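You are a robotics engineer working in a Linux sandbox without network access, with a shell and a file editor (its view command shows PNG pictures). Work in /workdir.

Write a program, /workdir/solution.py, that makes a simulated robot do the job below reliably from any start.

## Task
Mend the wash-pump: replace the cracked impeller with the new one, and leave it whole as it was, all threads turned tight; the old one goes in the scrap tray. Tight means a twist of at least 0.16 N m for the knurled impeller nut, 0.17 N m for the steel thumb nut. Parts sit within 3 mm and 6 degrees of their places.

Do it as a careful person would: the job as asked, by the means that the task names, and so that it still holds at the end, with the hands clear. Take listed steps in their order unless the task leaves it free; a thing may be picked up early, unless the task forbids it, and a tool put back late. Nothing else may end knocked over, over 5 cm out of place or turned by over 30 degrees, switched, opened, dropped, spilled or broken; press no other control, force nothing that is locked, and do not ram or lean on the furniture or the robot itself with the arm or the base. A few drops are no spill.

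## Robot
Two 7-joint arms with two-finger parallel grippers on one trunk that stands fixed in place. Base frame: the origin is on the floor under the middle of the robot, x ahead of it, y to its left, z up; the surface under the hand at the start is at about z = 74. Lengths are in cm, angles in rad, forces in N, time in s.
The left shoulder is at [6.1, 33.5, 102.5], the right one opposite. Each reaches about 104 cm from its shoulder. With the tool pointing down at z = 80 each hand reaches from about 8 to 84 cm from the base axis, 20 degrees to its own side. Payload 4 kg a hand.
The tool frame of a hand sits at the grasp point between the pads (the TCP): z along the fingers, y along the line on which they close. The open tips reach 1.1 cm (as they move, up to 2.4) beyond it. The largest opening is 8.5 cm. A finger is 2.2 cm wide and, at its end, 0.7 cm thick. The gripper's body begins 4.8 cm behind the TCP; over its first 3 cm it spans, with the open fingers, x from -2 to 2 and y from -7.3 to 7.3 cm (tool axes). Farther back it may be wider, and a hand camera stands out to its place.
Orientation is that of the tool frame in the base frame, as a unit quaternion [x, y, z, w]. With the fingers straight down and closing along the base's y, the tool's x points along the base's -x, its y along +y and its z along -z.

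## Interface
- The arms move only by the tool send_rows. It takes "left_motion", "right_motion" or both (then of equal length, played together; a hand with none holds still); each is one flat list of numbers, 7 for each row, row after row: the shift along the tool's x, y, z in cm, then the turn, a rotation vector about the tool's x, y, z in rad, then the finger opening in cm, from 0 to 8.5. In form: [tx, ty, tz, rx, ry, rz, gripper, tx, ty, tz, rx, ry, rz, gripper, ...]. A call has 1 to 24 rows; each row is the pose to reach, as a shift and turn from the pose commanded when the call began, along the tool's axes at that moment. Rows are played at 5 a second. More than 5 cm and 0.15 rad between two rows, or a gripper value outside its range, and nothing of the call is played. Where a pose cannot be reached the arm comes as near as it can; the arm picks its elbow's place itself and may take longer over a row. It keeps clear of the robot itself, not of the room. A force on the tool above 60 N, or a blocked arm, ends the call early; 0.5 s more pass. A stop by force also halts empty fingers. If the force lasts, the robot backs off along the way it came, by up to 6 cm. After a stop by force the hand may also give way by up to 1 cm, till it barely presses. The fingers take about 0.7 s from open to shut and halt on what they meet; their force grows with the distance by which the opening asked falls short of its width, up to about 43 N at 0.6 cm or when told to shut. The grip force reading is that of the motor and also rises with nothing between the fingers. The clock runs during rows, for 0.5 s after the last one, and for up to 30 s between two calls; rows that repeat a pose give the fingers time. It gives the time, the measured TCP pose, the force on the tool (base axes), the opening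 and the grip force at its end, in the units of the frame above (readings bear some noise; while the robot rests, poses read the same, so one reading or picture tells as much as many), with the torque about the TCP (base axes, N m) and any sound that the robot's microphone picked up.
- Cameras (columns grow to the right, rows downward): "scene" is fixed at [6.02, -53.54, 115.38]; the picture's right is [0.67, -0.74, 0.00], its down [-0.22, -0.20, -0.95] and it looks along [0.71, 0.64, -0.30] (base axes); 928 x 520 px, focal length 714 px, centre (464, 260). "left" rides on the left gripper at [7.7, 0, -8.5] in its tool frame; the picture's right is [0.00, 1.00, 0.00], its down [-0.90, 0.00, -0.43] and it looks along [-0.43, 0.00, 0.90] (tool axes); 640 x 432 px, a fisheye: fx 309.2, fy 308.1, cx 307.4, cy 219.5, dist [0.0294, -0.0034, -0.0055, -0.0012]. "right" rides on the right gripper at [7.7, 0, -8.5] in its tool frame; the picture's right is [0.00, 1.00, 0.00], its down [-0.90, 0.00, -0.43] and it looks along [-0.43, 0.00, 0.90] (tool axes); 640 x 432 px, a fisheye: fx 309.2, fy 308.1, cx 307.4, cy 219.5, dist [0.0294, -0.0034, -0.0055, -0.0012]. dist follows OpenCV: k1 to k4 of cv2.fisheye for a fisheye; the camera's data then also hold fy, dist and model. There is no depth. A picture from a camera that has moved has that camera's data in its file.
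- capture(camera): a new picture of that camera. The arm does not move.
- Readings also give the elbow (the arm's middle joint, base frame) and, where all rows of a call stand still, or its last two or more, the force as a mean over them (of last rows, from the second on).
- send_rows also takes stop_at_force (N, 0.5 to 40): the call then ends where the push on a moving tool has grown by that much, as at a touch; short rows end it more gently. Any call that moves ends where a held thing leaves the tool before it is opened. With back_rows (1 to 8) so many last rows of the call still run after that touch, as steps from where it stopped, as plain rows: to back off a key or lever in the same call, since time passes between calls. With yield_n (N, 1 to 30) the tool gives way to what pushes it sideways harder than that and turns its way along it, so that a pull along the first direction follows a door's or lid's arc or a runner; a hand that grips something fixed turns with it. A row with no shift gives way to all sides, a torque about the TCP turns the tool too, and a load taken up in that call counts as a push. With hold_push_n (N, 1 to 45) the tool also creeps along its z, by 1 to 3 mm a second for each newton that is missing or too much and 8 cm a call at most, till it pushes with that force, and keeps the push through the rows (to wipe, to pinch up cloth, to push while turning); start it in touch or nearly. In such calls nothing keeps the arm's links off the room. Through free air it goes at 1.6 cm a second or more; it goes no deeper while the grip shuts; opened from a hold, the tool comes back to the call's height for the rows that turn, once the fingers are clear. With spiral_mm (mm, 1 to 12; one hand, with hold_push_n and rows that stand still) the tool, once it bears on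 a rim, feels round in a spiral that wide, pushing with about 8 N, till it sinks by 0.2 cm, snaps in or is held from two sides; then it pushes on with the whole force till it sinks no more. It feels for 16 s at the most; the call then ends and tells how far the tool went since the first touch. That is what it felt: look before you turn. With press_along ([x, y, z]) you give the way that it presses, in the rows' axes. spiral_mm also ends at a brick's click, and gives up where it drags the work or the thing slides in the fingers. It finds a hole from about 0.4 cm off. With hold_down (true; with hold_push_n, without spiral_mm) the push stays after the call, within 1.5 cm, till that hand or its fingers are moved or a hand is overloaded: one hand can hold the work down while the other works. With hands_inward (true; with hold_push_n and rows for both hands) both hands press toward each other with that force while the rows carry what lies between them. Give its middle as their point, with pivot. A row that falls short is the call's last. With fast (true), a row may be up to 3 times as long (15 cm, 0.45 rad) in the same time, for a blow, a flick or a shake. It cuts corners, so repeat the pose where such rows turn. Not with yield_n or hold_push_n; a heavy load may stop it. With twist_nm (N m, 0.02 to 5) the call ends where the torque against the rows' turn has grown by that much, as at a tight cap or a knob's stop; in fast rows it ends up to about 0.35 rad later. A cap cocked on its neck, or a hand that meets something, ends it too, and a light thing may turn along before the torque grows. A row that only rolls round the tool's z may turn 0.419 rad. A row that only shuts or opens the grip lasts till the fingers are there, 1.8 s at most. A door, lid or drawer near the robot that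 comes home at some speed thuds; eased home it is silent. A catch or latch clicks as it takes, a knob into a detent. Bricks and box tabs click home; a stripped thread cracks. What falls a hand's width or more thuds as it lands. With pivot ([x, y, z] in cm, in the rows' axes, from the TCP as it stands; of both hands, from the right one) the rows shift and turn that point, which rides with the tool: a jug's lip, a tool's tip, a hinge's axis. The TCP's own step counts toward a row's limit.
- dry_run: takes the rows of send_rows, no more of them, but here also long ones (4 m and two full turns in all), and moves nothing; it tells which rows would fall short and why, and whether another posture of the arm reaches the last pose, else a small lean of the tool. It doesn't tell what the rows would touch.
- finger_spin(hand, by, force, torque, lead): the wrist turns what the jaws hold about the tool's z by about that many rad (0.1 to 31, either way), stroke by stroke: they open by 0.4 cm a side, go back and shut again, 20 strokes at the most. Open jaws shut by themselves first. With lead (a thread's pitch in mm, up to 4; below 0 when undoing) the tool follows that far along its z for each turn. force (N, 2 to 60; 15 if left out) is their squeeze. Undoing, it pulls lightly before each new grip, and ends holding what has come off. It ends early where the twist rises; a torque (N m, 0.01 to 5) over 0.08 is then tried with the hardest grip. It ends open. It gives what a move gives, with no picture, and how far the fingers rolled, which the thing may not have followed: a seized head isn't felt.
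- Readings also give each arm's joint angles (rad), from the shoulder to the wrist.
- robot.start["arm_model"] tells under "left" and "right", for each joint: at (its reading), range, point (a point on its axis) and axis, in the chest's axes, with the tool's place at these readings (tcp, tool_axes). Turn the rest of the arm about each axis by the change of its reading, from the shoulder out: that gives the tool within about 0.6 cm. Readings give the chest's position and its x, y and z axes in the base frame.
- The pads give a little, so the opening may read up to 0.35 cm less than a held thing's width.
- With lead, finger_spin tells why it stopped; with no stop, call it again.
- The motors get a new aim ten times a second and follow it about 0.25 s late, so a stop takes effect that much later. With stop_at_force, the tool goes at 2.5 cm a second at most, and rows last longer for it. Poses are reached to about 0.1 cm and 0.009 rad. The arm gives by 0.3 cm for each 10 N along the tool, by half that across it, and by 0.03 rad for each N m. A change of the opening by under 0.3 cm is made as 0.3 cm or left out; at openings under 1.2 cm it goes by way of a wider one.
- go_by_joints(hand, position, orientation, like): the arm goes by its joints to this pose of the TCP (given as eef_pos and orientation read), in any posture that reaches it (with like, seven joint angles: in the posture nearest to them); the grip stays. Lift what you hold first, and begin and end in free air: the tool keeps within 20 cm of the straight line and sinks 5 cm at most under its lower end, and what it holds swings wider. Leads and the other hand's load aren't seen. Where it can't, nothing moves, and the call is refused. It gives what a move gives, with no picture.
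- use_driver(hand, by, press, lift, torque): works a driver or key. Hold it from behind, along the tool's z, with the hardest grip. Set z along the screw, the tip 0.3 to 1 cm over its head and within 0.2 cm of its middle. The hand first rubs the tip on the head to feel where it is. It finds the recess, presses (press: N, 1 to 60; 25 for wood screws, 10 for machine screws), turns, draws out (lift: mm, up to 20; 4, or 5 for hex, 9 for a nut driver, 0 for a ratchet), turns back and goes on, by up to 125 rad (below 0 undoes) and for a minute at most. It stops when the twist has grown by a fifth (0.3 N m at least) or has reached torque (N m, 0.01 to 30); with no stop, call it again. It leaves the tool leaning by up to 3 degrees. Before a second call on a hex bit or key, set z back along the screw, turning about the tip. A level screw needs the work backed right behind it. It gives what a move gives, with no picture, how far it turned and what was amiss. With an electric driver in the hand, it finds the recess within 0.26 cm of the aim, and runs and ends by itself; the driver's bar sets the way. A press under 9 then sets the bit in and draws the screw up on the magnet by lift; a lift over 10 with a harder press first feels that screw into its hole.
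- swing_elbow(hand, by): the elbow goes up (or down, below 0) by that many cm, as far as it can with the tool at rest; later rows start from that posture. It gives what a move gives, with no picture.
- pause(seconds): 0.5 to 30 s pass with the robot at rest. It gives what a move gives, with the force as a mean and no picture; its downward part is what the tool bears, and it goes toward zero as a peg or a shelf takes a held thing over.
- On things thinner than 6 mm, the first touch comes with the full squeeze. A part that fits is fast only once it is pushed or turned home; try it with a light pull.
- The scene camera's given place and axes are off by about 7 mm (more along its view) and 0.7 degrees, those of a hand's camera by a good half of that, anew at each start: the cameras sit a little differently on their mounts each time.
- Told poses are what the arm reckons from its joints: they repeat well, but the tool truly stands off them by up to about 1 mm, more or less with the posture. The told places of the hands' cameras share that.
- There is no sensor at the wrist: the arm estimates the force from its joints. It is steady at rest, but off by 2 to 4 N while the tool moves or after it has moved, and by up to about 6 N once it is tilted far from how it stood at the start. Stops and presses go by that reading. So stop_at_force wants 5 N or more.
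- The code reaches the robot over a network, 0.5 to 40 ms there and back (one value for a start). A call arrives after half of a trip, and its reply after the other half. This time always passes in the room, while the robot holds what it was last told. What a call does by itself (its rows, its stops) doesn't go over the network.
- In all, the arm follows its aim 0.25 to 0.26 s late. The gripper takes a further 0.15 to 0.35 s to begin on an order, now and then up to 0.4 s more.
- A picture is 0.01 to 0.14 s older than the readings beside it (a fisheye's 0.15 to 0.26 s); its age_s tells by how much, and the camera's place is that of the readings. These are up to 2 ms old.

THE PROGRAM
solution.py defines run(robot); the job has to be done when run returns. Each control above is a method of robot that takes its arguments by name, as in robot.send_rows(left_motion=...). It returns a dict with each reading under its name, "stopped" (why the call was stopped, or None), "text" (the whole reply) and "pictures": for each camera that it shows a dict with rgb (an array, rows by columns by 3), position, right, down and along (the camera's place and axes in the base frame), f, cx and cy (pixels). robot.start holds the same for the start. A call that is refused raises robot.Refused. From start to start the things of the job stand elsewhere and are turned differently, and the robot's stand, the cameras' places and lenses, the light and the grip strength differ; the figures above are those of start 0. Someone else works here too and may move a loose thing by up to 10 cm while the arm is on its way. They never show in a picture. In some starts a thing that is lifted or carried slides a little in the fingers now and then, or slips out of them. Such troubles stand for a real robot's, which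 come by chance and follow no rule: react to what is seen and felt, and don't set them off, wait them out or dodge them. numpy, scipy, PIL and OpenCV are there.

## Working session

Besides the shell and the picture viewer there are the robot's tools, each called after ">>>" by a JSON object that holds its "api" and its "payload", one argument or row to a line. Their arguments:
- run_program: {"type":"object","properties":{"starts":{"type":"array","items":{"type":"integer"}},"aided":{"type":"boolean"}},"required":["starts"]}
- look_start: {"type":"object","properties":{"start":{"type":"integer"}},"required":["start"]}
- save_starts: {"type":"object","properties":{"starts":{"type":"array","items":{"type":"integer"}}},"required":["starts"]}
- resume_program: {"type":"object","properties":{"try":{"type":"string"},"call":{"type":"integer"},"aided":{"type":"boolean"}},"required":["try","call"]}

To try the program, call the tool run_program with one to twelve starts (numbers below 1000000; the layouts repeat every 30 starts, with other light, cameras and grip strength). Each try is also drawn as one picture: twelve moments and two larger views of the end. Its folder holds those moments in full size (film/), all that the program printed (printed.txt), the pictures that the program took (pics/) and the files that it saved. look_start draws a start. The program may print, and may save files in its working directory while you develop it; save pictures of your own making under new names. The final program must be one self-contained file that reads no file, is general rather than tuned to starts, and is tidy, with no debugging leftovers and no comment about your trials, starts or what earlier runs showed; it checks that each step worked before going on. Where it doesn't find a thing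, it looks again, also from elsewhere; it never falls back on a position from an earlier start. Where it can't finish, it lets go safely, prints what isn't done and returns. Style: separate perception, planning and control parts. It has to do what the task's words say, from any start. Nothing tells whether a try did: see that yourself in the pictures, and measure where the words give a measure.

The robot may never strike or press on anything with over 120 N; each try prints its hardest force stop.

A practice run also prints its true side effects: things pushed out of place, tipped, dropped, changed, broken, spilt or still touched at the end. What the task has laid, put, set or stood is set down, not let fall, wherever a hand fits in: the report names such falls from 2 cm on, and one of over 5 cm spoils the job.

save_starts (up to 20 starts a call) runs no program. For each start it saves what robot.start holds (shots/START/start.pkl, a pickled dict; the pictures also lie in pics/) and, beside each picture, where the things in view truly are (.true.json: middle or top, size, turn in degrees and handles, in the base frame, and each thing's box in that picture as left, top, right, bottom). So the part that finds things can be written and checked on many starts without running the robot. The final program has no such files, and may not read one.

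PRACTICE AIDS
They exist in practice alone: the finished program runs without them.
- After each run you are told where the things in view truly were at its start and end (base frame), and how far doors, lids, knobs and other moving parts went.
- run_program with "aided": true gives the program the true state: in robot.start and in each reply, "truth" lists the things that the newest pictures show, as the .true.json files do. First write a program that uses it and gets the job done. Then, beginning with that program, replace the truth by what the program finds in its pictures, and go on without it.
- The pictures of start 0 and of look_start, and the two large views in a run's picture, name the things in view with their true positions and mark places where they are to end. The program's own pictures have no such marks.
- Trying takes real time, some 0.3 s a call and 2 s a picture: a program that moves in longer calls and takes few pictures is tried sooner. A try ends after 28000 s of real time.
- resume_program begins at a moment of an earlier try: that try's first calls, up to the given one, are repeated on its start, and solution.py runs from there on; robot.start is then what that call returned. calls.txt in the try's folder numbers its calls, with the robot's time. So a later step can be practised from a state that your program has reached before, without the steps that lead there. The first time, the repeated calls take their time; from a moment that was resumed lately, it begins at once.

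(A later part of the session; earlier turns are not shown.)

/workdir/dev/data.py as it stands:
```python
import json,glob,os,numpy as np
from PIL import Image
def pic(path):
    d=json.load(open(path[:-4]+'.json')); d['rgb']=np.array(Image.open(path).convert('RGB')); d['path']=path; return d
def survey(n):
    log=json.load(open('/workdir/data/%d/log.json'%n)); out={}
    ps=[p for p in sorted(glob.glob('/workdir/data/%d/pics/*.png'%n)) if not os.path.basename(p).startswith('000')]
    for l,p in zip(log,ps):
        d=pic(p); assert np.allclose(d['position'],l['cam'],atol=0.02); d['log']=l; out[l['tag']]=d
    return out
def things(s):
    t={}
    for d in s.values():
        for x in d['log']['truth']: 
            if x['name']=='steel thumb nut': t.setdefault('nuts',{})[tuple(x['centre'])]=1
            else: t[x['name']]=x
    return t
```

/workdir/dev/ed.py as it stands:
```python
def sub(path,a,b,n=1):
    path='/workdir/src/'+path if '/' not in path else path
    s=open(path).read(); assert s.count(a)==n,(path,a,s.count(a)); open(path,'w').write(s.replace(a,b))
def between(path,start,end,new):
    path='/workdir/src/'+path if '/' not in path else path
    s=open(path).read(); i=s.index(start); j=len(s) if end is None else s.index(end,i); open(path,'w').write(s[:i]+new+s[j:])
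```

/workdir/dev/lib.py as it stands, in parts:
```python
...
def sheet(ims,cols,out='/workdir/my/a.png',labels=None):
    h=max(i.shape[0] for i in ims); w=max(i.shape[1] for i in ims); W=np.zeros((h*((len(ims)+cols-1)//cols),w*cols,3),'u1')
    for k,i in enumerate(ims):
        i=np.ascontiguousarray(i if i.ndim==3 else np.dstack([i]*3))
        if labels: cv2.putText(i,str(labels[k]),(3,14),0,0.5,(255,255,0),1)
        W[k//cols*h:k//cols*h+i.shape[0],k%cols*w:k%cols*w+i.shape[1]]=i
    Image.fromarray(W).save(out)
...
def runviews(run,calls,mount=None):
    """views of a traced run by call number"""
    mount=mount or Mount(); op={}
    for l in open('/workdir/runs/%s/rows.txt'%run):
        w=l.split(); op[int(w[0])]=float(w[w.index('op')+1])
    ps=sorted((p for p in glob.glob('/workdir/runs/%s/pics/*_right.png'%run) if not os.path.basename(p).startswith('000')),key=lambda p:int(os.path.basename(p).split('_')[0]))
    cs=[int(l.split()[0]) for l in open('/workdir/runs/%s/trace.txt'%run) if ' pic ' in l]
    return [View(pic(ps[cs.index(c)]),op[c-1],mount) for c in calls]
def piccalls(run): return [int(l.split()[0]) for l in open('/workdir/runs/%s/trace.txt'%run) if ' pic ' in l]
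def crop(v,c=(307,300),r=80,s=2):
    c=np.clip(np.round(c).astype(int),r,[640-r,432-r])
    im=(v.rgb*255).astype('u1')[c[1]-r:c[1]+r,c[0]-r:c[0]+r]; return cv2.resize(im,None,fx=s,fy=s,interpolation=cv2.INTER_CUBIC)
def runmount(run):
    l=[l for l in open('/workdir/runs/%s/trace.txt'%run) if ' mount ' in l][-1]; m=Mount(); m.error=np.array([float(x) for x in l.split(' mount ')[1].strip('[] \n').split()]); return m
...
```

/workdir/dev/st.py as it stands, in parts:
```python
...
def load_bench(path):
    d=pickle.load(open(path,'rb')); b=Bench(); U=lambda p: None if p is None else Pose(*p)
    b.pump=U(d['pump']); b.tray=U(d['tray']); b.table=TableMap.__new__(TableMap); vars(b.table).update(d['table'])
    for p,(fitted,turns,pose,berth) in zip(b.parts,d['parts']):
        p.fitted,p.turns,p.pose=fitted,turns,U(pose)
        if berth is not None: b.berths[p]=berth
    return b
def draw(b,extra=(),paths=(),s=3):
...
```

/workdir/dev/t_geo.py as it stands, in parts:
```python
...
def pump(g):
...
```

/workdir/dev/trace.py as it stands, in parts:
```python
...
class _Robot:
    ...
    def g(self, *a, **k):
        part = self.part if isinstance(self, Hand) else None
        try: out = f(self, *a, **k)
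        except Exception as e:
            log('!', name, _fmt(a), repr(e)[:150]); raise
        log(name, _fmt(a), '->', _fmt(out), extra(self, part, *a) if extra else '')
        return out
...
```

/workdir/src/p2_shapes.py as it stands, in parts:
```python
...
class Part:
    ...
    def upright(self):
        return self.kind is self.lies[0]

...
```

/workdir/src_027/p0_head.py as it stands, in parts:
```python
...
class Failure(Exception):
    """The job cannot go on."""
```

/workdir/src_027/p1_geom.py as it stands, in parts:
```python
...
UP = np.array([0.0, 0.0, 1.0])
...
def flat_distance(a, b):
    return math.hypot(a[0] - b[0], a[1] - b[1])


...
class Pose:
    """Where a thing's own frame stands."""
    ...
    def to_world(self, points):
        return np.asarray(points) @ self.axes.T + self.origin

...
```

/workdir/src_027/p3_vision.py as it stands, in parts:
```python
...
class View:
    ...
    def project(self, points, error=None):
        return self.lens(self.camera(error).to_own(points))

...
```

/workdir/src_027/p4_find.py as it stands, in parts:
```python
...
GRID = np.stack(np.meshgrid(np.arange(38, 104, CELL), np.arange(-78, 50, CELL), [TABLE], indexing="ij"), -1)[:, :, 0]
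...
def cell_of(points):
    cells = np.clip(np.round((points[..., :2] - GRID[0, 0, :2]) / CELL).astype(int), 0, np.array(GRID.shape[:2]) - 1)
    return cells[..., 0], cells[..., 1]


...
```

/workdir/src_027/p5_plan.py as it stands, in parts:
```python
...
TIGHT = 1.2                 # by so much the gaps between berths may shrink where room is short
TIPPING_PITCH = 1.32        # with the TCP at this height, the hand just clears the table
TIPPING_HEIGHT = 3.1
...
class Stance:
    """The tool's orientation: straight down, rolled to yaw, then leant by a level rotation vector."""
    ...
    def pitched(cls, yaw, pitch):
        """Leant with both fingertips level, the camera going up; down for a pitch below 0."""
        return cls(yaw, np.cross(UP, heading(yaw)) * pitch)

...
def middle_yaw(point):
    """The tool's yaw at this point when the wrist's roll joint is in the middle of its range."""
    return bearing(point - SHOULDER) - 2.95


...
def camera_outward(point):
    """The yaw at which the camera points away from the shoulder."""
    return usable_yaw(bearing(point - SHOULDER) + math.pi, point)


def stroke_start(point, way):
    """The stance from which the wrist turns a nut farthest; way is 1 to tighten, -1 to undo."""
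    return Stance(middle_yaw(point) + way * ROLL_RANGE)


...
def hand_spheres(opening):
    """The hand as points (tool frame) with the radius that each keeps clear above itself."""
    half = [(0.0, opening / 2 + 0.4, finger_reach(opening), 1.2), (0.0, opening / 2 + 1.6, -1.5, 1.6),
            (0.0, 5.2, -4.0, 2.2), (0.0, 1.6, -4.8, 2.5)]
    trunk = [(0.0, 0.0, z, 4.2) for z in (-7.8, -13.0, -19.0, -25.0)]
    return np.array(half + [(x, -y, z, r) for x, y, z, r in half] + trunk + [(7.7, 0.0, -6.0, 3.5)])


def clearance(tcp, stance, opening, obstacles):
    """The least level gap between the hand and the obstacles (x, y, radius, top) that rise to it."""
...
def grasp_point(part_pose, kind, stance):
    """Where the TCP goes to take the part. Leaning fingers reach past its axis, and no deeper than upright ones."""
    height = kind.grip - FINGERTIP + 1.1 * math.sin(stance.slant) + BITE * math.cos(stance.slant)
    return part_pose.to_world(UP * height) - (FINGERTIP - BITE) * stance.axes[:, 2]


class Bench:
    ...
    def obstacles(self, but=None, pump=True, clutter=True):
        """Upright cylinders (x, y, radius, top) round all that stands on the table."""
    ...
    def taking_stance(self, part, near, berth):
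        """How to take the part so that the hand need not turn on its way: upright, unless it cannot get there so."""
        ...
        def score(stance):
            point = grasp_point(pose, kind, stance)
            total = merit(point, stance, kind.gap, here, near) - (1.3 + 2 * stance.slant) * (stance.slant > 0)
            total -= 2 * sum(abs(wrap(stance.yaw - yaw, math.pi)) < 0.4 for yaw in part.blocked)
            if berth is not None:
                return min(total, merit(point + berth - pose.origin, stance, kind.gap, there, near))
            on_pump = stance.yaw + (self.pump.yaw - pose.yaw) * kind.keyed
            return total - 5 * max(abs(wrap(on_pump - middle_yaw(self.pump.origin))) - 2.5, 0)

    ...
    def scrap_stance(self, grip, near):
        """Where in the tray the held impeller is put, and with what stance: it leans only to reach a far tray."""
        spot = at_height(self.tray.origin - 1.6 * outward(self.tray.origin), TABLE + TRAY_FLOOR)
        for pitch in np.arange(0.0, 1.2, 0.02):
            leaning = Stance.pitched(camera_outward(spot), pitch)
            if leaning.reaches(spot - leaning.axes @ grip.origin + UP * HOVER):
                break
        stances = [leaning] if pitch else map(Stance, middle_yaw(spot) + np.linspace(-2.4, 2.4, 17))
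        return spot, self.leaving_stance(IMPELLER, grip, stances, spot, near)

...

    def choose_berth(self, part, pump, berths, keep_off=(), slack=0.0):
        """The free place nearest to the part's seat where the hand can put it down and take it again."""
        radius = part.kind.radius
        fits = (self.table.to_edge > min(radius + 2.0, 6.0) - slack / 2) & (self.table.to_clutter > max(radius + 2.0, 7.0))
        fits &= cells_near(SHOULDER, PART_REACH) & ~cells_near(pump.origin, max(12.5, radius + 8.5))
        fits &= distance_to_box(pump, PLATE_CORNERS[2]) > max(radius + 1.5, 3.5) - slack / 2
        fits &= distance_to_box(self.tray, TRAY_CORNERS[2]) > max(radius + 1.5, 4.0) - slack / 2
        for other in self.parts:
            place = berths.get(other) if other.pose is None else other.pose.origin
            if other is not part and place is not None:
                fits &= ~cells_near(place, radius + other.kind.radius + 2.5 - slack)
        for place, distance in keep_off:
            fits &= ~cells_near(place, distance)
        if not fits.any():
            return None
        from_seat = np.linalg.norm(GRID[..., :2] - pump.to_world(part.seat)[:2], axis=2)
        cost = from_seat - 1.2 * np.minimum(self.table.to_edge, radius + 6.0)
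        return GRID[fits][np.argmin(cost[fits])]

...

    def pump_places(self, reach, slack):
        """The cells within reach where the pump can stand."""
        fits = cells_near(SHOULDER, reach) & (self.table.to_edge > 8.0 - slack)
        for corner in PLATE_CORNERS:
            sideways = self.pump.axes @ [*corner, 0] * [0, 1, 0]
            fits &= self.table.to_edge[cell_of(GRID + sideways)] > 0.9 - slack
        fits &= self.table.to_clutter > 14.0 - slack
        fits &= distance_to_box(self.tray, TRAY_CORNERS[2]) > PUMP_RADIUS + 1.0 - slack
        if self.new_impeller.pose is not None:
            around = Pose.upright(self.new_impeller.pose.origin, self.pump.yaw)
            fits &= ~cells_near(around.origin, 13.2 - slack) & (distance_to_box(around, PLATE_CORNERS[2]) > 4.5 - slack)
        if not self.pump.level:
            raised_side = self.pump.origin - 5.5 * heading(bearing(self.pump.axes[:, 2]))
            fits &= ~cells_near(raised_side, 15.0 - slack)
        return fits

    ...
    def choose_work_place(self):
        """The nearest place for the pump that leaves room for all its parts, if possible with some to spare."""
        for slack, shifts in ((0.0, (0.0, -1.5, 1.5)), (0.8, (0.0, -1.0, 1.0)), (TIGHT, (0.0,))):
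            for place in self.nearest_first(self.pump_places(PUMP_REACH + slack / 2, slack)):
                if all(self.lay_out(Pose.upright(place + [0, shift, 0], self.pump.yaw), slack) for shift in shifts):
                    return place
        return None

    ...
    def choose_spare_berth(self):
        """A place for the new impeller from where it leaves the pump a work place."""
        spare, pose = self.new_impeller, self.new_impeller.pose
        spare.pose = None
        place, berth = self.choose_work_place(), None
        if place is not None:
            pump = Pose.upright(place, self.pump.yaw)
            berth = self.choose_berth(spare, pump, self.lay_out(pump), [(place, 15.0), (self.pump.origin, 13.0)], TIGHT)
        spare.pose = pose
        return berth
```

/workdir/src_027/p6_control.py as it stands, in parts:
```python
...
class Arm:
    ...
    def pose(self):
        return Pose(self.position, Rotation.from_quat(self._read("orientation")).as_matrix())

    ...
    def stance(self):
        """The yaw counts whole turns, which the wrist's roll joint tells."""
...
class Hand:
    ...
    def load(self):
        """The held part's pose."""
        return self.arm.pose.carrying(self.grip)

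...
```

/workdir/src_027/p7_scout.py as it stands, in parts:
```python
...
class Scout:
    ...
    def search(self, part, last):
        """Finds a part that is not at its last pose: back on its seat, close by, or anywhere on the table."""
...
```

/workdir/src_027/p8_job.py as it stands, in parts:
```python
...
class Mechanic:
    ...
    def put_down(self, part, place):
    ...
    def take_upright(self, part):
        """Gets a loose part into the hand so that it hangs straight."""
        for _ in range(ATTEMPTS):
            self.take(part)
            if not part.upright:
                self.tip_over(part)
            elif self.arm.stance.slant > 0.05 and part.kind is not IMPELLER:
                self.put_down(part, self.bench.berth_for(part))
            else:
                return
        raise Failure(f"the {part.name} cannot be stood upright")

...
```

```bash
cd /workdir; grep 'WATCH\|STEP\|turn_nut\|lower_onto\|!\|search\|hover_over\|put_down\|sees_standing' runs/028_start31/trace.txt | sed -E "s/ F\[[^]]*\]//; s/[(')]//g; s/, / /g; s/ op .* turns/ turns/" | awk '!/turn_nut/ || /turns -?0\.|turns -1/' | cut -c1-170 | head -120; grep -n '!\|search\|hover_over\|put_down\|sees_standing' runs/027_start31/trace.txt | awk -F: '{split($2,a," "); if (a[1]>684 && a[1]<884) print $2}' | cut -c1-140
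```

```text
 551    0.0 == STEP 14 fit the cover 1635 s
 552 1009.2 WATCH diffuser  [60.3 -15.5 82.6] -83.0 0 pump cove [63.4 1.7 76.6] -84.0 0 wash pump [60.2 -15.5 80.0] -83.0 0
 556 1014.2   fit sees_standing score 0.80 moved [-0.03 -0.01 0.00] -0.0
 556 1014.2 sees_standing cover -> True P[63.20 1.59 74.00] -173.5/0.0 lie 0 true [63.4 1.7 76.6] -84/0
 556 1014.2 hover_over cover None -> S-1.98 0.00 
 560 1020.9 WATCH diffuser  [60.3 -15.5 82.6] -83.0 0 pump cove [63.4 1.6 76.6] -84.0 0 wash pump [60.2 -15.5 80.0] -83.0 0
 561 1022.1 WATCH diffuser  [60.3 -15.5 82.6] -83.0 0 pump cove [63.5 1.6 77.5] -84.0 0 wash pump [60.2 -15.5 80.0] -83.0 0
 562 1026.4 WATCH diffuser  [60.3 -15.5 82.6] -83.0 0 pump cove [60.6 -15.5 89.3] -84.0 0 wash pump [60.2 -15.5 80.0] -83.0 0
 563 1027.2 WATCH diffuser  [60.3 -15.5 82.6] -83.0 0 pump cove [60.5 -15.5 89.3] -84.0 0 wash pump [60.2 -15.5 80.0] -83.0 0
 566 1029.0 WATCH diffuser  [60.3 -15.5 82.6] -83.0 0 pump cove [60.5 -15.5 88.9] -84.0 0 wash pump [60.2 -15.5 80.0] -83.0 0
 567 1032.4 WATCH diffuser  [60.3 -15.5 82.6] -83.0 0 pump cove [60.5 -15.5 86.2] -84.0 0 wash pump [60.2 -15.5 80.0] -83.0 0
 567 1032.4 lower_onto 83.600 -> -0.034 p[60.28 -15.53 89.29] op 3.46 37.3 true [60.5 -15.5 86.2] -84/0
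 571 1035.7 == STEP 15 fit the thumb nut 1 1675 s
 575 1041.5   fit sees_standing score 0.73 moved [0.07 -0.02 0.00] 0.0
 575 1041.5 sees_standing thumb nut 1 -> True P[65.70 -27.26 74.00] -133.6/0.0 lie 0 true [65.6 -27.2 74.7] -67/0
 575 1041.5 hover_over thumb nut 1 None -> S-3.90 0.00 
 585 1057.1 lower_onto 84.800 -> 0.066 p[57.95 -20.91 87.69] turns 6.00 true [57.9 -20.8 85.5] -68/0
 624 1148.1 turn_nut 1 -> True p[57.86 -20.78 86.94] turns 0.60 true [57.9 -20.8 84.9] 172/0
 628 1161.1 WATCH diffuser  [60.3 -15.5 82.6] -83.0 0 pump cove [60.5 -15.6 86.3] -83.0 1 wash pump [60.2 -15.5 80.0] -83.0 0
 628 1161.1 turn_nut 1 -> True p[57.86 -20.81 86.86] turns -0.26 true [57.9 -20.8 84.9] -130/0
 630 1167.2 WATCH diffuser  [60.3 -15.5 82.6] -83.0 0 pump cove [60.4 -15.4 86.3] -83.0 1 wash pump [60.2 -15.5 80.0] -83.0 0
 632 1174.3 WATCH diffuser  [60.3 -15.5 82.6] -83.0 0 pump cove [60.4 -15.5 86.2] -83.0 1 wash pump [60.2 -15.5 80.0] -83.0 0
 632 1174.3 turn_nut 1 -> True p[57.83 -20.83 86.89] turns -1.12 true [57.9 -20.8 84.8] 96/0
 639 1189.6 WATCH diffuser  [60.3 -15.5 82.6] -83.0 0 pump cove [60.4 -15.5 86.2] -84.0 1 wash pump [60.2 -15.5 80.0] -83.0 0
 639 1189.6 turn_nut 1 -> True p[57.86 -20.8 86.91] turns -1.98 true [57.9 -20.8 84.8] 90/0
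 676 1223.6 == STEP 16 fit the thumb nut 2 2045 s
 682 1229.1   fit sees_standing score 0.78 moved [-0.00 0.05 0.00] 0.0
 682 1229.1 sees_standing thumb nut 2 -> True P[72.08 -19.61 74.00] -103.0/0.0 lie 0 true [72.0 -19.6 74.7] -34/0
 682 1229.1 hover_over thumb nut 2 None -> S-3.89 0.20 
 684 1232.8 WATCH diffuser  [60.3 -15.5 82.6] -83.0 1 pump cove [60.4 -15.5 86.2] -84.0 1 wash pump [60.2 -15.5 80.0] -83.0 0
 690 1239.0 WATCH diffuser  [60.3 -15.5 82.6] -83.0 0 pump cove [60.4 -15.5 86.2] -84.0 1 wash pump [60.2 -15.5 80.0] -83.0 0
 695 1246.5 WATCH diffuser  [60.3 -15.5 82.6] -83.0 1 pump cove [60.4 -15.5 86.2] -84.0 1 wash pump [60.2 -15.5 80.0] -83.0 0
 695 1246.5 lower_onto 74.000 -> 0.070 p[71.81 -19.85 77.21] turns 6.88 true [72.0 -20.0 74.8] -34/1
 697 1248.6 WATCH diffuser  [60.3 -15.5 82.6] -83.0 0 pump cove [60.4 -15.5 86.2] -84.0 1 wash pump [60.2 -15.5 80.0] -83.0 0
 699 1249.7   fit sees_standing score 0.77 moved [0.03 -0.05 0.00] 0.0
 699 1249.7 sees_standing thumb nut 2 -> True P[72.01 -20.07 74.00] -103.0/0.0 lie 0 true [72.0 -20.0 74.7] -36/0
 699 1249.7 put_down thumb nut 2 [72.00 -20.00 74.00] -> None 
 701 1250.9   fit sees_standing score 0.79 moved [-0.00 -0.00 0.00] 0.0
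 701 1250.9 sees_standing thumb nut 2 -> True P[72.01 -20.07 74.00] -103.0/0.0 lie 0 true [72.0 -20.0 74.7] -36/0
 701 1250.9 hover_over thumb nut 2 None -> S-3.89 0.20 
 702 1254.1 WATCH diffuser  [60.3 -15.5 82.6] -83.0 1 pump cove [60.4 -15.5 86.2] -84.0 1 wash pump [60.2 -15.5 80.0] -83.0 0
 704 1255.8 WATCH diffuser  [60.3 -15.5 82.6] -83.0 0 pump cove [60.4 -15.5 86.2] -84.0 1 wash pump [60.2 -15.5 80.0] -83.0 0
 724 1283.4   fit sees_standing score 0.78 moved [0.04 -0.04 0.00] 0.0
 724 1283.4 sees_standing thumb nut 2 -> True P[72.05 -20.11 74.00] -103.0/0.0 lie 0 true [72.0 -20.0 74.7] -36/0
 724 1283.4 hover_over thumb nut 2 None -> S-4.42 0.20 
 729 1293.4 lower_onto 74.000 -> 0.000 p[72.03 -20.23 76.93] turns 6.88 true [72.0 -19.9 74.7] -37/0
 733 1296.5   fit sees_standing score 0.81 moved [0.05 0.01 0.00] 0.0
 733 1296.5 sees_standing thumb nut 2 -> True P[72.03 -20.02 74.00] -103.0/0.0 lie 0 true [72.0 -19.9 74.7] -37/0
 733 1296.5 put_down thumb nut 2 [72.00 -20.00 74.00] -> None 
 740 1304.3   fit sees_standing score 0.77 moved [-0.05 0.08 0.00] 0.0
 740 1304.3 sees_standing thumb nut 2 -> True P[71.99 -19.94 74.00] -103.0/0.0 lie 0 true [72.0 -19.9 74.7] -37/0
 740 1304.3 hover_over thumb nut 2 None -> S-3.89 0.20 
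 745 1310.3 WATCH diffuser  [60.3 -15.5 82.6] -83.0 1 pump cove [60.4 -15.5 86.2] -84.0 1 wash pump [60.2 -15.5 80.0] -83.0 0
 751 1315.9 WATCH diffuser  [60.3 -15.5 82.6] -83.0 0 pump cove [60.4 -15.5 86.2] -84.0 1 wash pump [60.2 -15.5 80.0] -83.0 0
 753 1320.6 WATCH diffuser  [60.3 -15.5 82.6] -83.0 1 pump cove [60.4 -15.5 86.2] -84.0 1 wash pump [60.2 -15.5 80.0] -83.0 0
 753 1320.6 lower_onto 74.000 -> 0.034 p[71.88 -19.87 77.15] turns 6.88 true [72.0 -20.0 74.7] -38/0
 755 1323.5 WATCH diffuser  [60.3 -15.5 82.6] -83.0 0 pump cove [60.4 -15.5 86.2] -84.0 1 wash pump [60.2 -15.5 80.0] -83.0 0
 757 1324.5   fit sees_standing score 0.80 moved [0.02 -0.06 0.00] 0.0
 757 1324.5 sees_standing thumb nut 2 -> True P[72.05 -20.06 74.00] -102.7/0.0 lie 0 true [72.0 -20.0 74.7] -40/0
 757 1324.5 put_down thumb nut 2 [72.00 -20.00 74.00] -> None 
 759 1325.8   fit sees_standing score 0.80 moved [0.00 0.00 0.00] 0.0
 759 1325.8 sees_standing thumb nut 2 -> True P[72.05 -20.06 74.00] -102.7/0.0 lie 0 true [72.0 -20.0 74.7] -40/0
 759 1325.8 hover_over thumb nut 2 None -> S-3.89 0.20 
 761 1329.5 WATCH diffuser  [60.3 -15.5 82.6] -83.0 1 pump cove [60.4 -15.5 86.2] -84.0 1 wash pump [60.2 -15.5 80.0] -83.0 0
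 767 1335.5 WATCH diffuser  [60.3 -15.5 82.6] -83.0 0 pump cove [60.4 -15.5 86.2] -84.0 1 wash pump [60.2 -15.5 80.0] -83.0 0
 772 1342.5 WATCH diffuser  [60.3 -15.5 82.6] -83.0 1 pump cove [60.4 -15.5 86.2] -84.0 1 wash pump [60.2 -15.5 80.0] -83.0 0
 772 1342.5 lower_onto 74.000 -> 0.064 p[71.82 -19.83 77.17] turns 6.88 true [71.9 -19.9 74.8] -41/0
 774 1345.3 WATCH diffuser  [60.3 -15.5 82.6] -83.0 0 pump cove [60.4 -15.5 86.2] -84.0 1 wash pump [60.2 -15.5 80.0] -83.0 0
 776 1346.4   fit sees_standing score 0.77 moved [-0.07 0.09 0.00] 0.0
 776 1346.4 sees_standing thumb nut 2 -> True P[71.89 -19.88 74.00] -102.4/0.0 lie 0 true [71.9 -19.9 74.7] -41/0
 776 1346.4 put_down thumb nut 2 [72.00 -20.00 74.00] -> None 
 783 1354.4   fit sees_standing score 0.78 moved [0.02 -0.05 0.00] 0.0
 783 1354.4 sees_standing thumb nut 2 -> True P[71.91 -19.93 74.00] -102.4/0.0 lie 0 true [71.9 -19.9 74.7] -41/0
 783 1354.4 hover_over thumb nut 2 None -> S-4.14 0.00 
 791 1368.3 lower_onto 84.800 -> 0.024 p[66.0 -14.95 87.61] turns 6.00 true [65.9 -14.9 85.5] -42/0
 826 1459.4 turn_nut 1 -> True p[65.94 -14.83 87.02] turns 0.65 true [66.0 -14.9 84.9] -148/0
 833 1475.6 WATCH diffuser  [60.3 -15.5 82.6] -83.0 0 pump cove [60.5 -15.5 86.2] -84.0 1 wash pump [60.2 -15.5 80.0] -83.0 0
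 833 1475.6 turn_nut 1 -> True p[65.92 -14.86 87.05] turns -0.21 true [66.0 -14.9 84.9] 54/0
 837 1488.7 turn_nut 1 -> True p[65.93 -14.83 86.9] turns -1.07 true [66.0 -14.9 84.9] -4/0
 845 1504.9 turn_nut 1 -> True p[65.9 -14.88 86.9] turns -1.93 true [66.0 -14.9 84.9] -10/0
 871 1529.2 WATCH diffuser  [60.3 -15.5 82.6] -83.0 0 pump cove [60.5 -15.5 86.2] -84.0 1 wash pump [60.2 -15.5 80.0] -84.0 0
 882 1538.2 == STEP 17 fit the thumb nut 3 2643 s
 887 1545.4   fit sees_standing score 0.87 moved [0.02 -0.03 0.00] 0.0
 887 1545.4 sees_standing thumb nut 3 -> True P[53.65 -4.91 74.00] 62.1/0.0 lie 0 true [53.6 -4.8 74.7] 141/0
 887 1545.4 hover_over thumb nut 3 None -> S-1.53 0.00 
 902 1564.3 lower_onto 84.800 -> -0.012 p[56.78 -10.99 87.58] turns 6.00 true [56.8 -10.8 85.5] 141/0
 947 1665.7 WATCH diffuser  [60.3 -15.5 82.6] -83.0 0 pump cove [60.5 -15.5 86.2] -84.0 0 wash pump [60.2 -15.5 80.0] -84.0 0
 947 1665.7 turn_nut 1 -> False p[56.58 -11.11 87.02] turns 0.25 true [56.8 -10.8 84.9] -82/0
 948 1667.1 WATCH diffuser  [60.3 -15.4 82.6] -83.0 0 pump cove [60.5 -15.5 86.2] -84.0 0 wash pump [60.2 -15.5 80.0] -84.0 0
 958 1689.8 turn_nut 1 -> True p[56.76 -10.77 86.93] turns -0.61 true [56.8 -10.8 84.9] -165/0
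 966 1706.2 turn_nut 1 -> True p[56.77 -10.79 87.01] turns -1.47 true [56.8 -10.8 84.9] 137/0
 690 1231.4   fit sees_standing score 0.80 moved [-0.01 0.03 0.00] 0.0
 690 1231.4 sees_standing thumb nut 2 -> True P[72.07 -19.63 74.00] -103.0/0.0 lie 0 
 690 1231.4 hover_over thumb nut 2 None -> S(-3.89 0.20) 
 704 1248.7   fit sees_standing score 0.84 moved [-0.02 -0.04 0.00] 0.0
 704 1248.7 sees_standing thumb nut 2 -> True P[71.99 -19.99 74.00] -103.6/0.0 lie 0 
 704 1248.7 put_down thumb nut 2 [72.00 -20.00 74.00] -> None 
 706 1250.0   fit sees_standing score 0.81 moved [0.01 -0.00 0.00] 0.0
 706 1250.0 sees_standing thumb nut 2 -> True P[72.01 -19.99 74.00] -103.6/0.0 lie 0 
 706 1250.0 hover_over thumb nut 2 None -> S(-3.90 0.20) 
 721 1267.7   fit sees_standing score 0.80 moved [0.08 -0.14 0.00] 0.0
 721 1267.7 sees_standing thumb nut 2 -> True P[72.02 -20.07 74.00] -103.6/0.0 lie 0 
 721 1267.7 put_down thumb nut 2 [72.00 -20.00 74.00] -> None 
 723 1268.9   fit sees_standing score 0.80 moved [0.00 -0.00 0.00] 0.0
 723 1268.9 sees_standing thumb nut 2 -> True P[72.02 -20.08 74.00] -103.6/0.0 lie 0 
 723 1268.9 hover_over thumb nut 2 None -> S(-3.90 0.20) 
 743 1290.3   fit sees_standing score 0.80 moved [-0.05 -0.08 0.00] 0.0
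 743 1290.3 sees_standing thumb nut 2 -> True P[72.05 -19.97 74.00] -103.6/0.0 lie 0 
 743 1290.3 put_down thumb nut 2 [72.00 -20.00 74.00] -> None 
 745 1291.5   fit sees_standing score 0.81 moved [0.00 0.00 0.00] 0.0
 745 1291.5 sees_standing thumb nut 2 -> True P[72.05 -19.97 74.00] -103.6/0.0 lie 0 
 745 1291.5 hover_over thumb nut 2 None -> S(-3.90 0.20) 
 763 1311.7   fit sees_standing score 0.79 moved [-0.05 -0.03 0.00] 0.0
 763 1311.7 sees_standing thumb nut 2 -> True P[71.93 -19.99 74.00] -103.9/0.0 lie 0 
 763 1311.7 put_down thumb nut 2 [72.00 -20.00 74.00] -> None 
 770 1318.3   fit sees_standing score 0.78 moved [0.01 -0.01 0.00] 0.0
 770 1318.3 sees_standing thumb nut 2 -> True P[71.93 -20.00 74.00] -103.9/0.0 lie 0 
 770 1318.3 hover_over thumb nut 2 None -> S(-4.17 0.00) 
```

```bash
cd /workdir; cat > dev/t_cramp.py <<'E'
exec(open('/workdir/dev/lib.py').read()); exec(open('/workdir/dev/st.py').read())
b=load_bench('/workdir/runs/027_start31/state_16.pkl'); nut=b.thumb_nuts[1]; print(nut.pose.origin,b.pump.origin, b.table.to_clutter[cell_of(nut.pose.origin)])
def worst(tcp,stance,opening,obstacles):
    spheres=hand_spheres(opening); places=Pose(tcp,stance.axes).to_world(spheres[:,:3])
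    gaps=np.linalg.norm(places[:,None,:2]-obstacles[:,:2],axis=2)-spheres[:,3:]-obstacles[:,2]
    lowest=places[:,2:]-spheres[:,3:]*math.sin(stance.slant); g=np.where(lowest<obstacles[:,3]+0.4,gaps,99.0)
    i,j=np.unravel_index(g.argmin(),g.shape); return round(g.min(),2),spheres[i],obstacles[j].round(1)
ob=b.obstacles(but=nut)
for yaw in np.arange(-5.2,-0.2,0.26):
    s=Stance(yaw); print(round(yaw,2),*worst(grasp_point(nut.pose,nut.kind,s),s,3.25,ob))
for p in (0.2,-0.2):
    s=Stance.pitched(-3.89,p); print(p,*worst(grasp_point(nut.pose,nut.kind,s),s,3.25,ob))
s=b.taking_stance(nut,-3.9,None); print(s.yaw,s.lean)
Image.fromarray(draw(b,s=5)).save('my/a.png')
E
python3 dev/t_cramp.py; awk '$1>=683 && $1<=690 || $1>=701 && $1<=704' runs/028_start31/rows.txt | sed -E 's/ M \[[^]]*\]//; s/ q \[[^]]*\]//' | cut -c1-200
```

```text
[ 72.0821374  -19.66047368  74.        ] [ 60.23396714 -15.55449823  74.        ] 9.2
-5.2 -1.96 [ 0.   5.2 -4.   2.2] [ 60.2 -15.6   7.2  81.6]
-4.94 -2.01 [ 0.   5.2 -4.   2.2] [ 60.2 -15.6   7.2  81.6]
-4.68 -1.49 [ 0.   5.2 -4.   2.2] [ 60.2 -15.6   7.2  81.6]
-4.42 -0.53 [ 0.   5.2 -4.   2.2] [ 60.2 -15.6   7.2  81.6]
-4.16 -0.23 [ 7.7  0.  -6.   3.5] [ 80. -28.   1. 101.]
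-3.9 -0.67 [ 7.7  0.  -6.   3.5] [ 80. -28.   1. 101.]
-3.64 -1.28 [ 7.7  0.  -6.   3.5] [ 82. -24.   1. 101.]
-3.38 -2.01 [ 7.7  0.  -6.   3.5] [ 82. -22.   1. 101.]
-3.12 -2.22 [ 7.7  0.  -6.   3.5] [ 82. -20.   1. 101.]
-2.86 -1.93 [ 7.7  0.  -6.   3.5] [ 82. -18.   1. 101.]
-2.6 -1.17 [ 7.7  0.  -6.   3.5] [ 82. -16.   1. 101.]
-2.34 -1.27 [ 0.  -5.2 -4.   2.2] [ 60.2 -15.6   7.2  81.6]
-2.08 -1.93 [ 0.  -5.2 -4.   2.2] [ 60.2 -15.6   7.2  81.6]
-1.82 -2.03 [ 0.  -5.2 -4.   2.2] [ 60.2 -15.6   7.2  81.6]
-1.56 -1.56 [ 0.  -5.2 -4.   2.2] [ 60.2 -15.6   7.2  81.6]
-1.3 -0.63 [ 0.  -5.2 -4.   2.2] [ 60.2 -15.6   7.2  81.6]
-1.04 -1.95 [ 7.7  0.  -6.   3.5] [ 66.  -14.8   1.3  85.9]
-0.78 -3.94 [ 7.7  0.  -6.   3.5] [ 66.  -14.8   1.3  85.9]
-0.52 -3.64 [ 7.7  0.  -6.   3.5] [ 66.  -14.8   1.3  85.9]
-0.26 -2.01 [ 7.7  0.  -6.   3.5] [ 60.2 -15.6   3.4  85.9]
0.2 0.52 [ 0.   0.  -7.8  4.2] [ 66.  -14.8   1.3  85.9]
-0.2 -1.87 [ 7.7  0.  -6.   3.5] [ 80. -28.   1. 101.]
-3.8923178391232787 [-0.13643384 -0.14623887  0.        ]
683 1229.9 send_rows 1 [-0.17 -0.02 -0.03 -0.00 -0.00 0.00 3.25]  p [71.93, -19.43, 81.64] F [0.4, 0.0, 0.4] op 3.23 0.1  
684 1232.8 send_rows 12 [-0.90 0.00 4.58 0.00 0.00 0.00 3.25] 10.0 p [71.93, -19.42, 77.11] F [1.7, -0.4, 4.1] op 3.23 0.0  
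685 1233.6 send_rows 1 [0.00 0.03 0.14 0.00 0.00 0.00 3.25]  p [71.92, -19.37, 77.07] F [2.0, 0.6, 4.5] op 3.23 0.1  
686 1234.3 send_rows 1 [0.05 0.06 0.11 -0.00 0.01 -0.00 3.25]  p [71.93, -19.43, 77.12] F [1.1, 0.6, 6.5] op 3.23 0.0  
687 1235.0 send_rows 1 [-0.00 0.03 0.15 -0.00 0.00 -0.00 3.25]  p [71.94, -19.41, 77.1] F [0.0, 1.0, 8.3] op 3.23 0.0  
688 1235.8 send_rows 1 [0.01 0.05 0.13 -0.00 0.00 -0.00 3.25]  p [71.95, -19.44, 77.13] F [0.5, 1.6, 9.3] op 3.23 0.1  
689 1237.1 send_rows 1 [0.00 0.00 0.00 0.00 0.00 0.00 1.87]  p [71.94, -19.44, 77.12] F [0.7, 0.3, 8.7] op 2.47 25.2  
690 1239.0 send_rows 3 [0.18 0.00 -0.88 0.00 0.00 0.00 1.87] 14.0 p [71.97, -19.7, 77.36] F [0.9, -0.3, -1.1] op 2.47 25.8  
702 1254.1 send_rows 13 [-0.98 -0.03 4.71 0.00 0.00 0.00 3.25] 10.0 p [71.88, -19.88, 77.19] F [1.0, -1.2, 3.9] op 3.27 0.0  
703 1254.9 send_rows 1 [0.00 0.00 0.00 0.00 0.00 0.00 3.25]  p [71.88, -19.87, 77.18] F [1.3, -1.0, 4.1] op 3.27 0.0  
704 1255.8 send_rows 2 [0.94 0.00 -4.50 0.00 -0.00 -0.00 3.25]  p [71.85, -19.93, 81.61] F [1.6, -0.6, -0.9] op 3.27 0.1  
```

View /workdir/my/a.png

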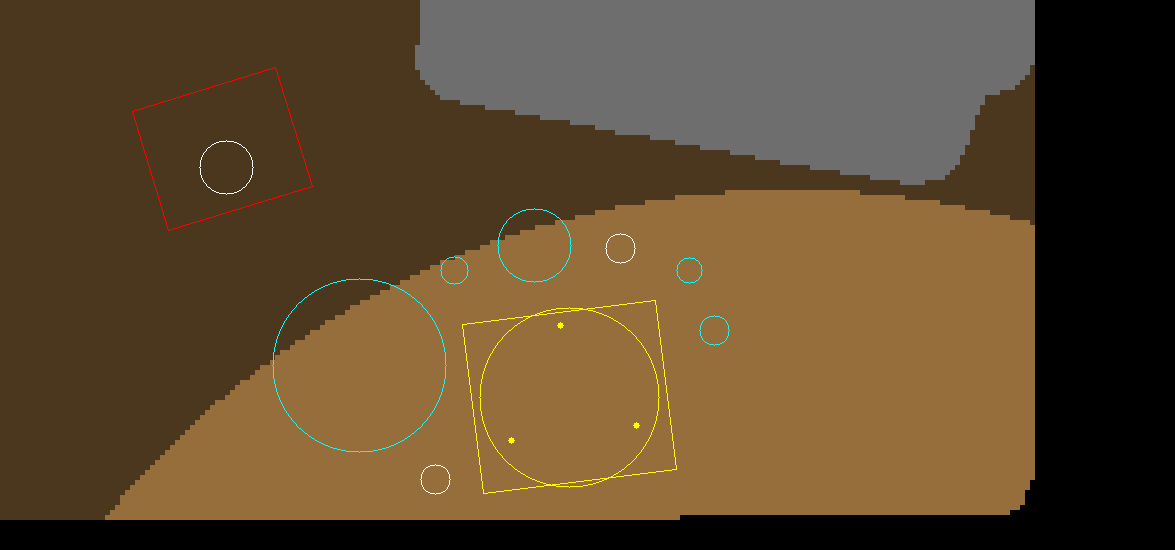

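```bash
cd /workdir; cat > /tmp/e.py <<'E'
exec(open('/workdir/dev/ed.py').read())
sub('p5_plan.py','''    trunk = [(0.0, 0.0, z, 4.2) for z in (-7.8, -13.0, -19.0, -25.0)]
''','''    trunk = [(0.0, 0.0, z, 4.2) for z in (-7.8, -13.0, -19.0, -25.0)] + [(-2.0, 0.0, -7.8, 3.1)]
''')
sub('p5_plan.py','(1.3 + 2 * stance.slant) * (stance.slant > 0)','(2.4 + 2 * stance.slant) * (stance.slant > 0)')
sub('p5_plan.py','''    def choose_berth(self, part, pump, berths, keep_off=(), slack=0.0):
        """The free place nearest to the part's seat where the hand can put it down and take it again."""''','''    def free_places(self, part, pump, berths, keep_off=(), slack=0.0):
        """The places where the part can stand, those near its seat and clear of the table's edge first."""''')
sub('p5_plan.py','''        if not fits.any():
            return None
''','')
between('p5_plan.py','        return GRID[fits][np.argmin(cost[fits])]','    def pump_places(','''        return GRID[fits][np.argsort(cost[fits])]

    def berth_for(self, part):
        """Where to put a part down: if possible with room round the hand, and off the berths kept for the others."""
        choices = [self.free_places(part, self.pump, berths, self.spoilt, slack)
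                   for berths, slack in product((self.berths, {}), (0.0, TIGHT))]
        things = self.obstacles(but=part)
        roomy = (place for place in chain(*choices[:2]) if any(
            clearance(place + UP * part.kind.grip, stance, part.kind.gap, things) > 0.5 for stance in upright_stances(place)))
        for place in chain(roomy, *choices):
            return place
        raise Failure(f"there is no room for the {part.name}")

    def tipping_place(self, part):
        """A free place, and a nearly level stance there with room behind it. It points aslant, to keep the wrist bent."""
        things = self.obstacles()
        for place, aslant in product(self.free_places(part, self.pump, {}, self.spoilt, TIGHT), (0.9, -0.9, 0.6, -0.6)):
            stance = Stance.pitched(camera_outward(place) + aslant, TIPPING_PITCH)
            if self.table.to_edge[cell_of(place)] > 5.0 and all(
                    clearance(place + UP * TIPPING_HEIGHT, way, part.kind.gap, things) > 0.5
                    for way in (stance, Stance(stance.yaw))):
                return place, stance
        raise Failure(f"there is no room to turn the {part.name} over")

    def lay_out(self, pump, slack=TIGHT):
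        """A berth for each part that comes off, or None if they do not all find one with up to that slack."""
        for tried in sorted({0.0, slack}):
            berths = {}
            for part in sorted(self.kept, key=lambda part: -part.kind.radius):
                places = self.free_places(part, pump, berths, slack=tried)
                if not len(places):
                    break
                berths[part] = places[0]
            else:
                return berths
        return None

''')
sub('p5_plan.py','''        place, berth = self.choose_work_place(), None
        if place is not None:
            pump = Pose.upright(place, self.pump.yaw)
            berth = self.choose_berth(spare, pump, self.lay_out(pump), [(place, 15.0), (self.pump.origin, 13.0)], TIGHT)
        spare.pose = pose
        return berth
''','''        place, berths = self.choose_work_place(), []
        if place is not None:
            pump = Pose.upright(place, self.pump.yaw)
            berths = self.free_places(spare, pump, self.lay_out(pump), [(place, 15.0), (self.pump.origin, 13.0)], TIGHT)
        spare.pose = pose
        return next(iter(berths), None)
''')
sub('p5_plan.py','''def stroke_start(''','''def upright_stances(point):
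    return [Stance(yaw) for yaw in middle_yaw(point) + np.linspace(-2.4, 2.4, 21)]


def stroke_start(''')
sub('p5_plan.py','''[leaning] if pitch else map(Stance, middle_yaw(spot) + np.linspace(-2.4, 2.4, 17))''','''[leaning] if pitch else upright_stances(spot)''')
sub('p8_job.py','''                self.put_down(part, self.bench.berth_for(part))
            else:
                return''','''                self.bench.spoilt.append((self.hand.load.origin, 3.0))
                self.put_down(part, self.bench.berth_for(part))
            else:
                return''')
E
python3 /tmp/e.py
cat > dev/t_berth.py <<'E'
exec(open('/workdir/dev/lib.py').read()); exec(open('/workdir/dev/st.py').read())
ims=[];labs=[]
for run in sorted(glob.glob('/workdir/runs/02[37]_*')):
    b=load_bench(run+'/state_02.pkl'); t=time.time(); out=[]
    for p in b.kept:
        place=b.berth_for(p); p.pose=Pose.upright(place,b.pump.yaw); p.fitted=False
    b.old_impeller.fitted=False
    for p in [b.new_impeller,b.collar,b.impeller_nut,b.ring,b.cover,*b.thumb_nuts]:
        s=b.taking_stance(p,-3,None); room=clearance(grasp_point(p.pose,p.kind,s),s,p.kind.gap,b.obstacles(but=p))
        out.append('%.1f%s/%.0f'%(min(room,9),'L%.1f'%s.slant if s.slant else '',flat_distance(p.pose.origin,b.pump.origin)))
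        if p is b.new_impeller: ims.append(draw(b,s=1)); labs.append(run[-7:])
        p.pose=None; p.fitted=True
    print(run[-11:],'%.1fs'%(time.time()-t),*out)
sheet(ims,6,labels=labs)
E
python3 dev/t_berth.py
```

```text
/023_start0 1.5s 2.0/16 2.0/20 1.0/13 3.1/13 9.0/27 0.7/13 0.7/13 1.7/16
023_start10 1.4s 9.0/27 0.5/13 1.3/13 1.1/13 1.6/16 1.3/13 1.9/14 3.6/18
023_start11 1.5s 2.6/25 0.9/13 2.1/16 1.4/13 2.6/18 0.8/13 3.3/18 3.9/18
023_start12 1.3s 1.6/15 2.0/13 1.6/19 1.2/13 2.9/16 5.3/20 2.0/14 2.6/19
023_start13 1.3s 1.5/15 1.6/17 1.8/17 1.2/13 2.0/27 1.5/13 2.1/13 1.5/13
023_start14 1.3s 1.7/15 0.4/13 1.6/24 0.6/13 2.7/17 1.6/21 1.8/20 4.8/19
023_start15 1.5s 6.2/27 0.8/13 1.5/13 1.2/13 1.6/18 0.6/13 3.1/17 1.5/13
023_start17 1.5s 4.6/29 1.6/17 1.2/13 1.1/13 4.1/17 0.9/13 1.7/18 2.0/14
023_start19 1.3s 1.7/16 1.9/14 1.5/17 1.1/13 9.0/25 1.8/13 1.0/13 0.9/13
023_start28 1.5s 2.3/19 3.2/24 1.7/24 1.2/13 4.0/17 1.0/13 2.0/19 4.0/18
/023_start5 1.5s 2.0/15 1.2/15 0.9/13 1.0/13 3.9/16 2.1/14 0.8/13 1.5/13
/023_start6 1.3s 2.2L0.1/17 0.9/13 0.6/23 -0.3/14 6.1/19 4.5/32 1.4/20 2.0/24
027_start31 1.6s 1.8/15 0.9/14 1.0/14 -0.5/13 4.2/17 1.5/13 0.1/14 0.7/13
027_start39 1.4s 1.9/13 0.7/13 1.0/13 0.7/13 4.3/19 1.0/13 1.4/16 1.5/13
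027_start47 1.4s 4.6/29 1.6/21 1.2/13 0.5/13 4.1/17 0.8/13 2.4/17 1.9/14
027_start48 1.5s 1.8/13 1.5/14 0.8/13 0.1/13 7.1/21 1.8/14 1.5/13 2.2/13
027_start50 1.4s 1.7/16 1.6/16 1.5/13 1.0/13 9.0/27 1.6/13 0.9/13 0.9/13
027_start51 1.4s 2.5/23 1.7/17 1.8/17 0.9/13 4.3/17 1.3/13 1.8/13 1.9/13
027_start52 1.5s 2.2/19 1.2/13 0.8/13 0.0/13 1.8/16 1.5/13 1.9/13 1.6/20
027_start53 1.6s 1.5/26 0.9/13 0.8/13 1.3/13 2.7/17 0.6/13 2.5/19 4.8/19
027_start54 1.6s 1.8/17 0.6/13 1.7/27 1.1/13 3.9/18 1.6/20 1.6/22 1.7/24
027_start55 1.5s 1.3L0.3/27 0.9/15 1.1/13 0.7/13 4.1/19 1.3/13 1.5/14 2.1/13
027_start57 1.4s 1.8/18 1.2/13 2.4/23 1.4/13 1.7/16 1.9/19 1.5/20 1.7/24
027_start59 1.4s 2.0/12 1.2/21 1.6/17 1.2/13 3.3/16 2.1/17 2.4/21 0.6/13
```

```bash
cd /workdir; ls runs/019_start38 runs/017_start8; cat runs/019_start38/printed.txt | tail -5; grep -v ' pic \|  fit \|calibrate' runs/019_start38/trace.txt | cut -c1-170 | head -40; ls shots shots/38 shots/38/* | head -40
```

```text
runs/017_start8:
calls.txt
film
film.png
pics
printed.txt
rows.txt
solution.py
state_00.pkl
state_01.pkl
trace.txt

runs/019_start38:
pics
shots/38/start.pkl

shots:
0
1
10
11
12
13
14
15
16
17
18
19
2
20
21
22
23
24
25
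26
27
28
29
3
38
4
5
6
68
7
8
9
98

shots/38:
pics
start.pklcat: runs/019_start38/printed.txt: No such file or directory
grep: runs/019_start38/trace.txt: No such file or directory
```

>>> {"api": "look_start", "payload": {
  "start": 38
}}

```text
t: 0.0
left_eef_pos: [54.19, -4.58, 106.52]
left_orientation: [0.0, 1.0, 0.0, 0.0]
left_wrist_force: [-0.1, 0.0, -0.2]
left_moment: [-0.03, -0.01, 0.01]
left_opening: 8.51
left_grip_force: 0.0
left_joint angles: [0.586, 0.813, -0.265, 0.583, 0.195, 1.758, 2.407]
left_elbow: [31.71, 16.62, 131.5]
right_eef_pos: [44.51, -50.95, 107.8]
right_orientation: [0.0, 1.0, 0.0, 0.001]
right_wrist_force: [0.0, 0.1, 0.0]
right_moment: [0.02, 0.02, 0.01]
right_opening: 8.51
right_grip_force: 0.1
right_joint angles: [0.086, 0.309, 0.735, 1.454, -0.206, 1.456, -2.492]
right_elbow: [19.2, -32.6, 142.38]
chest position: [0.02, 0.01, 102.48]
chest axes: [[1.0, 0.0, 0.0], [0.0, 1.0, 0.0], [0.0, 0.0, 1.0]]
pictures: runs/029_start38/pics/000_scene.png, runs/029_start38/pics/000_right.png, runs/029_start38/pics/000_left.png
```

```bash
cd /workdir; grep -v '  fit \|calibrate' runs/017_start8/trace.txt | grep -v ' pic ' | sed -E 's/ mount.*//' | cut -c1-170 | head -24; cat > dev/t_8.py <<'E'
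exec(open('/workdir/dev/lib.py').read()); exec(open('/workdir/dev/st.py').read())
run='017_start8'; m=runmount(run); cs=piccalls(run); print(cs)
L=[l for l in open('/workdir/runs/%s/trace.txt'%run) if ' study_pump' in l]
import re
ims=[]
for l in (L[0],L[1]):
    c=int(l.split()[0]); g=re.search(r'P\[(.*?)\] (.*?)/',l); P=Pose.upright([float(x) for x in g.group(1).split()],math.radians(float(g.group(2))))
    for v in runviews(run,[k for k in cs if k<=c][-4:],m): ims.append(crop(v,v.project(P.to_world([4,6,1.5])),55,3))
sheet(ims,4)
E
python3 dev/t_8.py; python3 -c "
import json,glob
for f in glob.glob('/workdir/shots/38/pics/*.true.json'):
    for t in json.load(open(f)):
        if 'impeller' in str(t.get('name')) or 'motor' in str(t.get('name')): print(f[-20:],t)
"
```

```text
   0    0.0 == STEP 0 look over the table (0 s)
   3   21.7 unwind [46.00 -32.00 112.00] 2.600 -> None [14.71, -34.4, 143.6] [-0.093, 0.213, -0.145, 1.382, 0.03, 1.548, 2.777]
  21   46.0 study_pump  -> None P[67.03 -29.91 74.93] -177.6/6.8 true [67.1, -29.1, 80.8] -88/7
  21   46.0 seek_tray  -> None P[70.18 -3.20 74.00] 141.4/0.0
  21   46.0 == STEP 1 make room for the work (53 s)
  21   46.0 find_on_table new impeller  P[67.03 -29.91 74.93] -177.6/6.8 34.000 -> False None true [63.4, -35.8, 76.1] -55/93
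  21   46.0 pump_stance [65.20 -20.40 74.00] -> S(-3.08 0.54) 
  24   54.1 track_pump  -> True P[66.93 -29.96 74.93] -177.7/6.8 true [67.1, -29.1, 80.8] -88/7
  25   58.4 swing_elbow -12.000 -> None [34.49, -53.1, 125.99] [-0.583, 0.993, -1.412, 1.534, 1.292, 1.194, -0.887]
  29   64.5 close_on pump P[66.87 -28.20 74.83] -177.7/0.0 -> None p[66.39, -28.28, 90.0] F[2.5, -1.2, 2.0] op 3.72 38.8 true [67.1, -29.1, 80.8] -88/6
  31   68.4 heave 76.800 -> None p[66.34, -28.27, 92.63] F[0.5, -0.3, -23.8] op 3.6 38.8 true [67.0, -28.2, 83.1] -85/1
  33   73.0 unburden  -> None p[64.77, -20.44, 90.35] F[2.2, 0.6, -5.1] op 3.6 39.0 true [64.8, -20.7, 80.8] -84/6
  35   77.0 back_off  -> None p[64.73, -20.58, 94.0] F[1.9, -0.5, 0.7] op 5.39 0.0 true [64.5, -20.9, 80.8] -86/7
  37   80.7 swing_elbow 36.000 -> None [28.21, -33.0, 138.2] [0.026, 0.56, -0.344, 1.58, 0.45, 0.674, -0.532]
  86  174.8 study_pump  -> None P[60.25 -15.41 74.96] 140.3/6.6 true [60.9, -15.7, 80.8] -129/7
  86  174.8 carry_pump pump [65.20 -20.40 74.00] -> None 
  86  174.8 find_on_table new impeller  P[60.25 -15.41 74.96] 140.3/6.6 34.000 -> False None true [53.7, -17.6, 76.0] -100/96
  86  174.8 pump_stance [66.80 -22.80 74.00] -> S(-2.97 0.57) 
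  89  182.2 track_pump  -> True P[60.11 -15.42 74.96] 140.4/6.6 true [60.9, -15.7, 80.8] -129/7
  90  185.1 swing_elbow -12.000 -> None [37.02, -46.79, 127.41] [-0.386, 0.953, -1.424, 1.634, 1.306, 1.21, -1.068]
  93  190.3 close_on pump P[61.63 -16.19 74.86] 140.4/0.0 -> None p[61.01, -16.18, 89.92] F[0.6, -0.3, 1.2] op 3.69 38.8 true [60.9, -15.6, 80.8] -129/7
  95  194.7 heave 77.800 -> None p[61.08, -16.2, 93.54] F[1.6, -0.1, -25.0] op 3.56 39.1 true [61.8, -16.0, 84.1] -132/0
  98  201.7 unburden  -> None p[66.35, -22.78, 90.21] F[1.7, -0.3, -1.9] op 3.56 38.3 true [66.4, -22.7, 80.8] -121/5
 100  206.0 back_off  -> None p[66.34, -22.83, 93.59] F[2.4, -1.1, 1.9] op 5.42 0.0 true [65.7, -22.2, 80.8] -122/7
[6, 9, 12, 15, 18, 21, 24, 40, 43, 46, 49, 52, 55, 58, 61, 64, 67, 71, 74, 77, 80, 83, 86, 89, 105, 108, 111, 114, 117, 132, 135, 138, 141, 144, 163, 166, 169, 172, 175, 195, 198, 201, 204]Traceback (most recent call last):
  File "<string>", line 5, in <module>
    if 'impeller' in str(t.get('name')) or 'motor' in str(t.get('name')): print(f[-20:],t)
                         ^^^^^
AttributeError: 'str' object has no attribute 'get'
```

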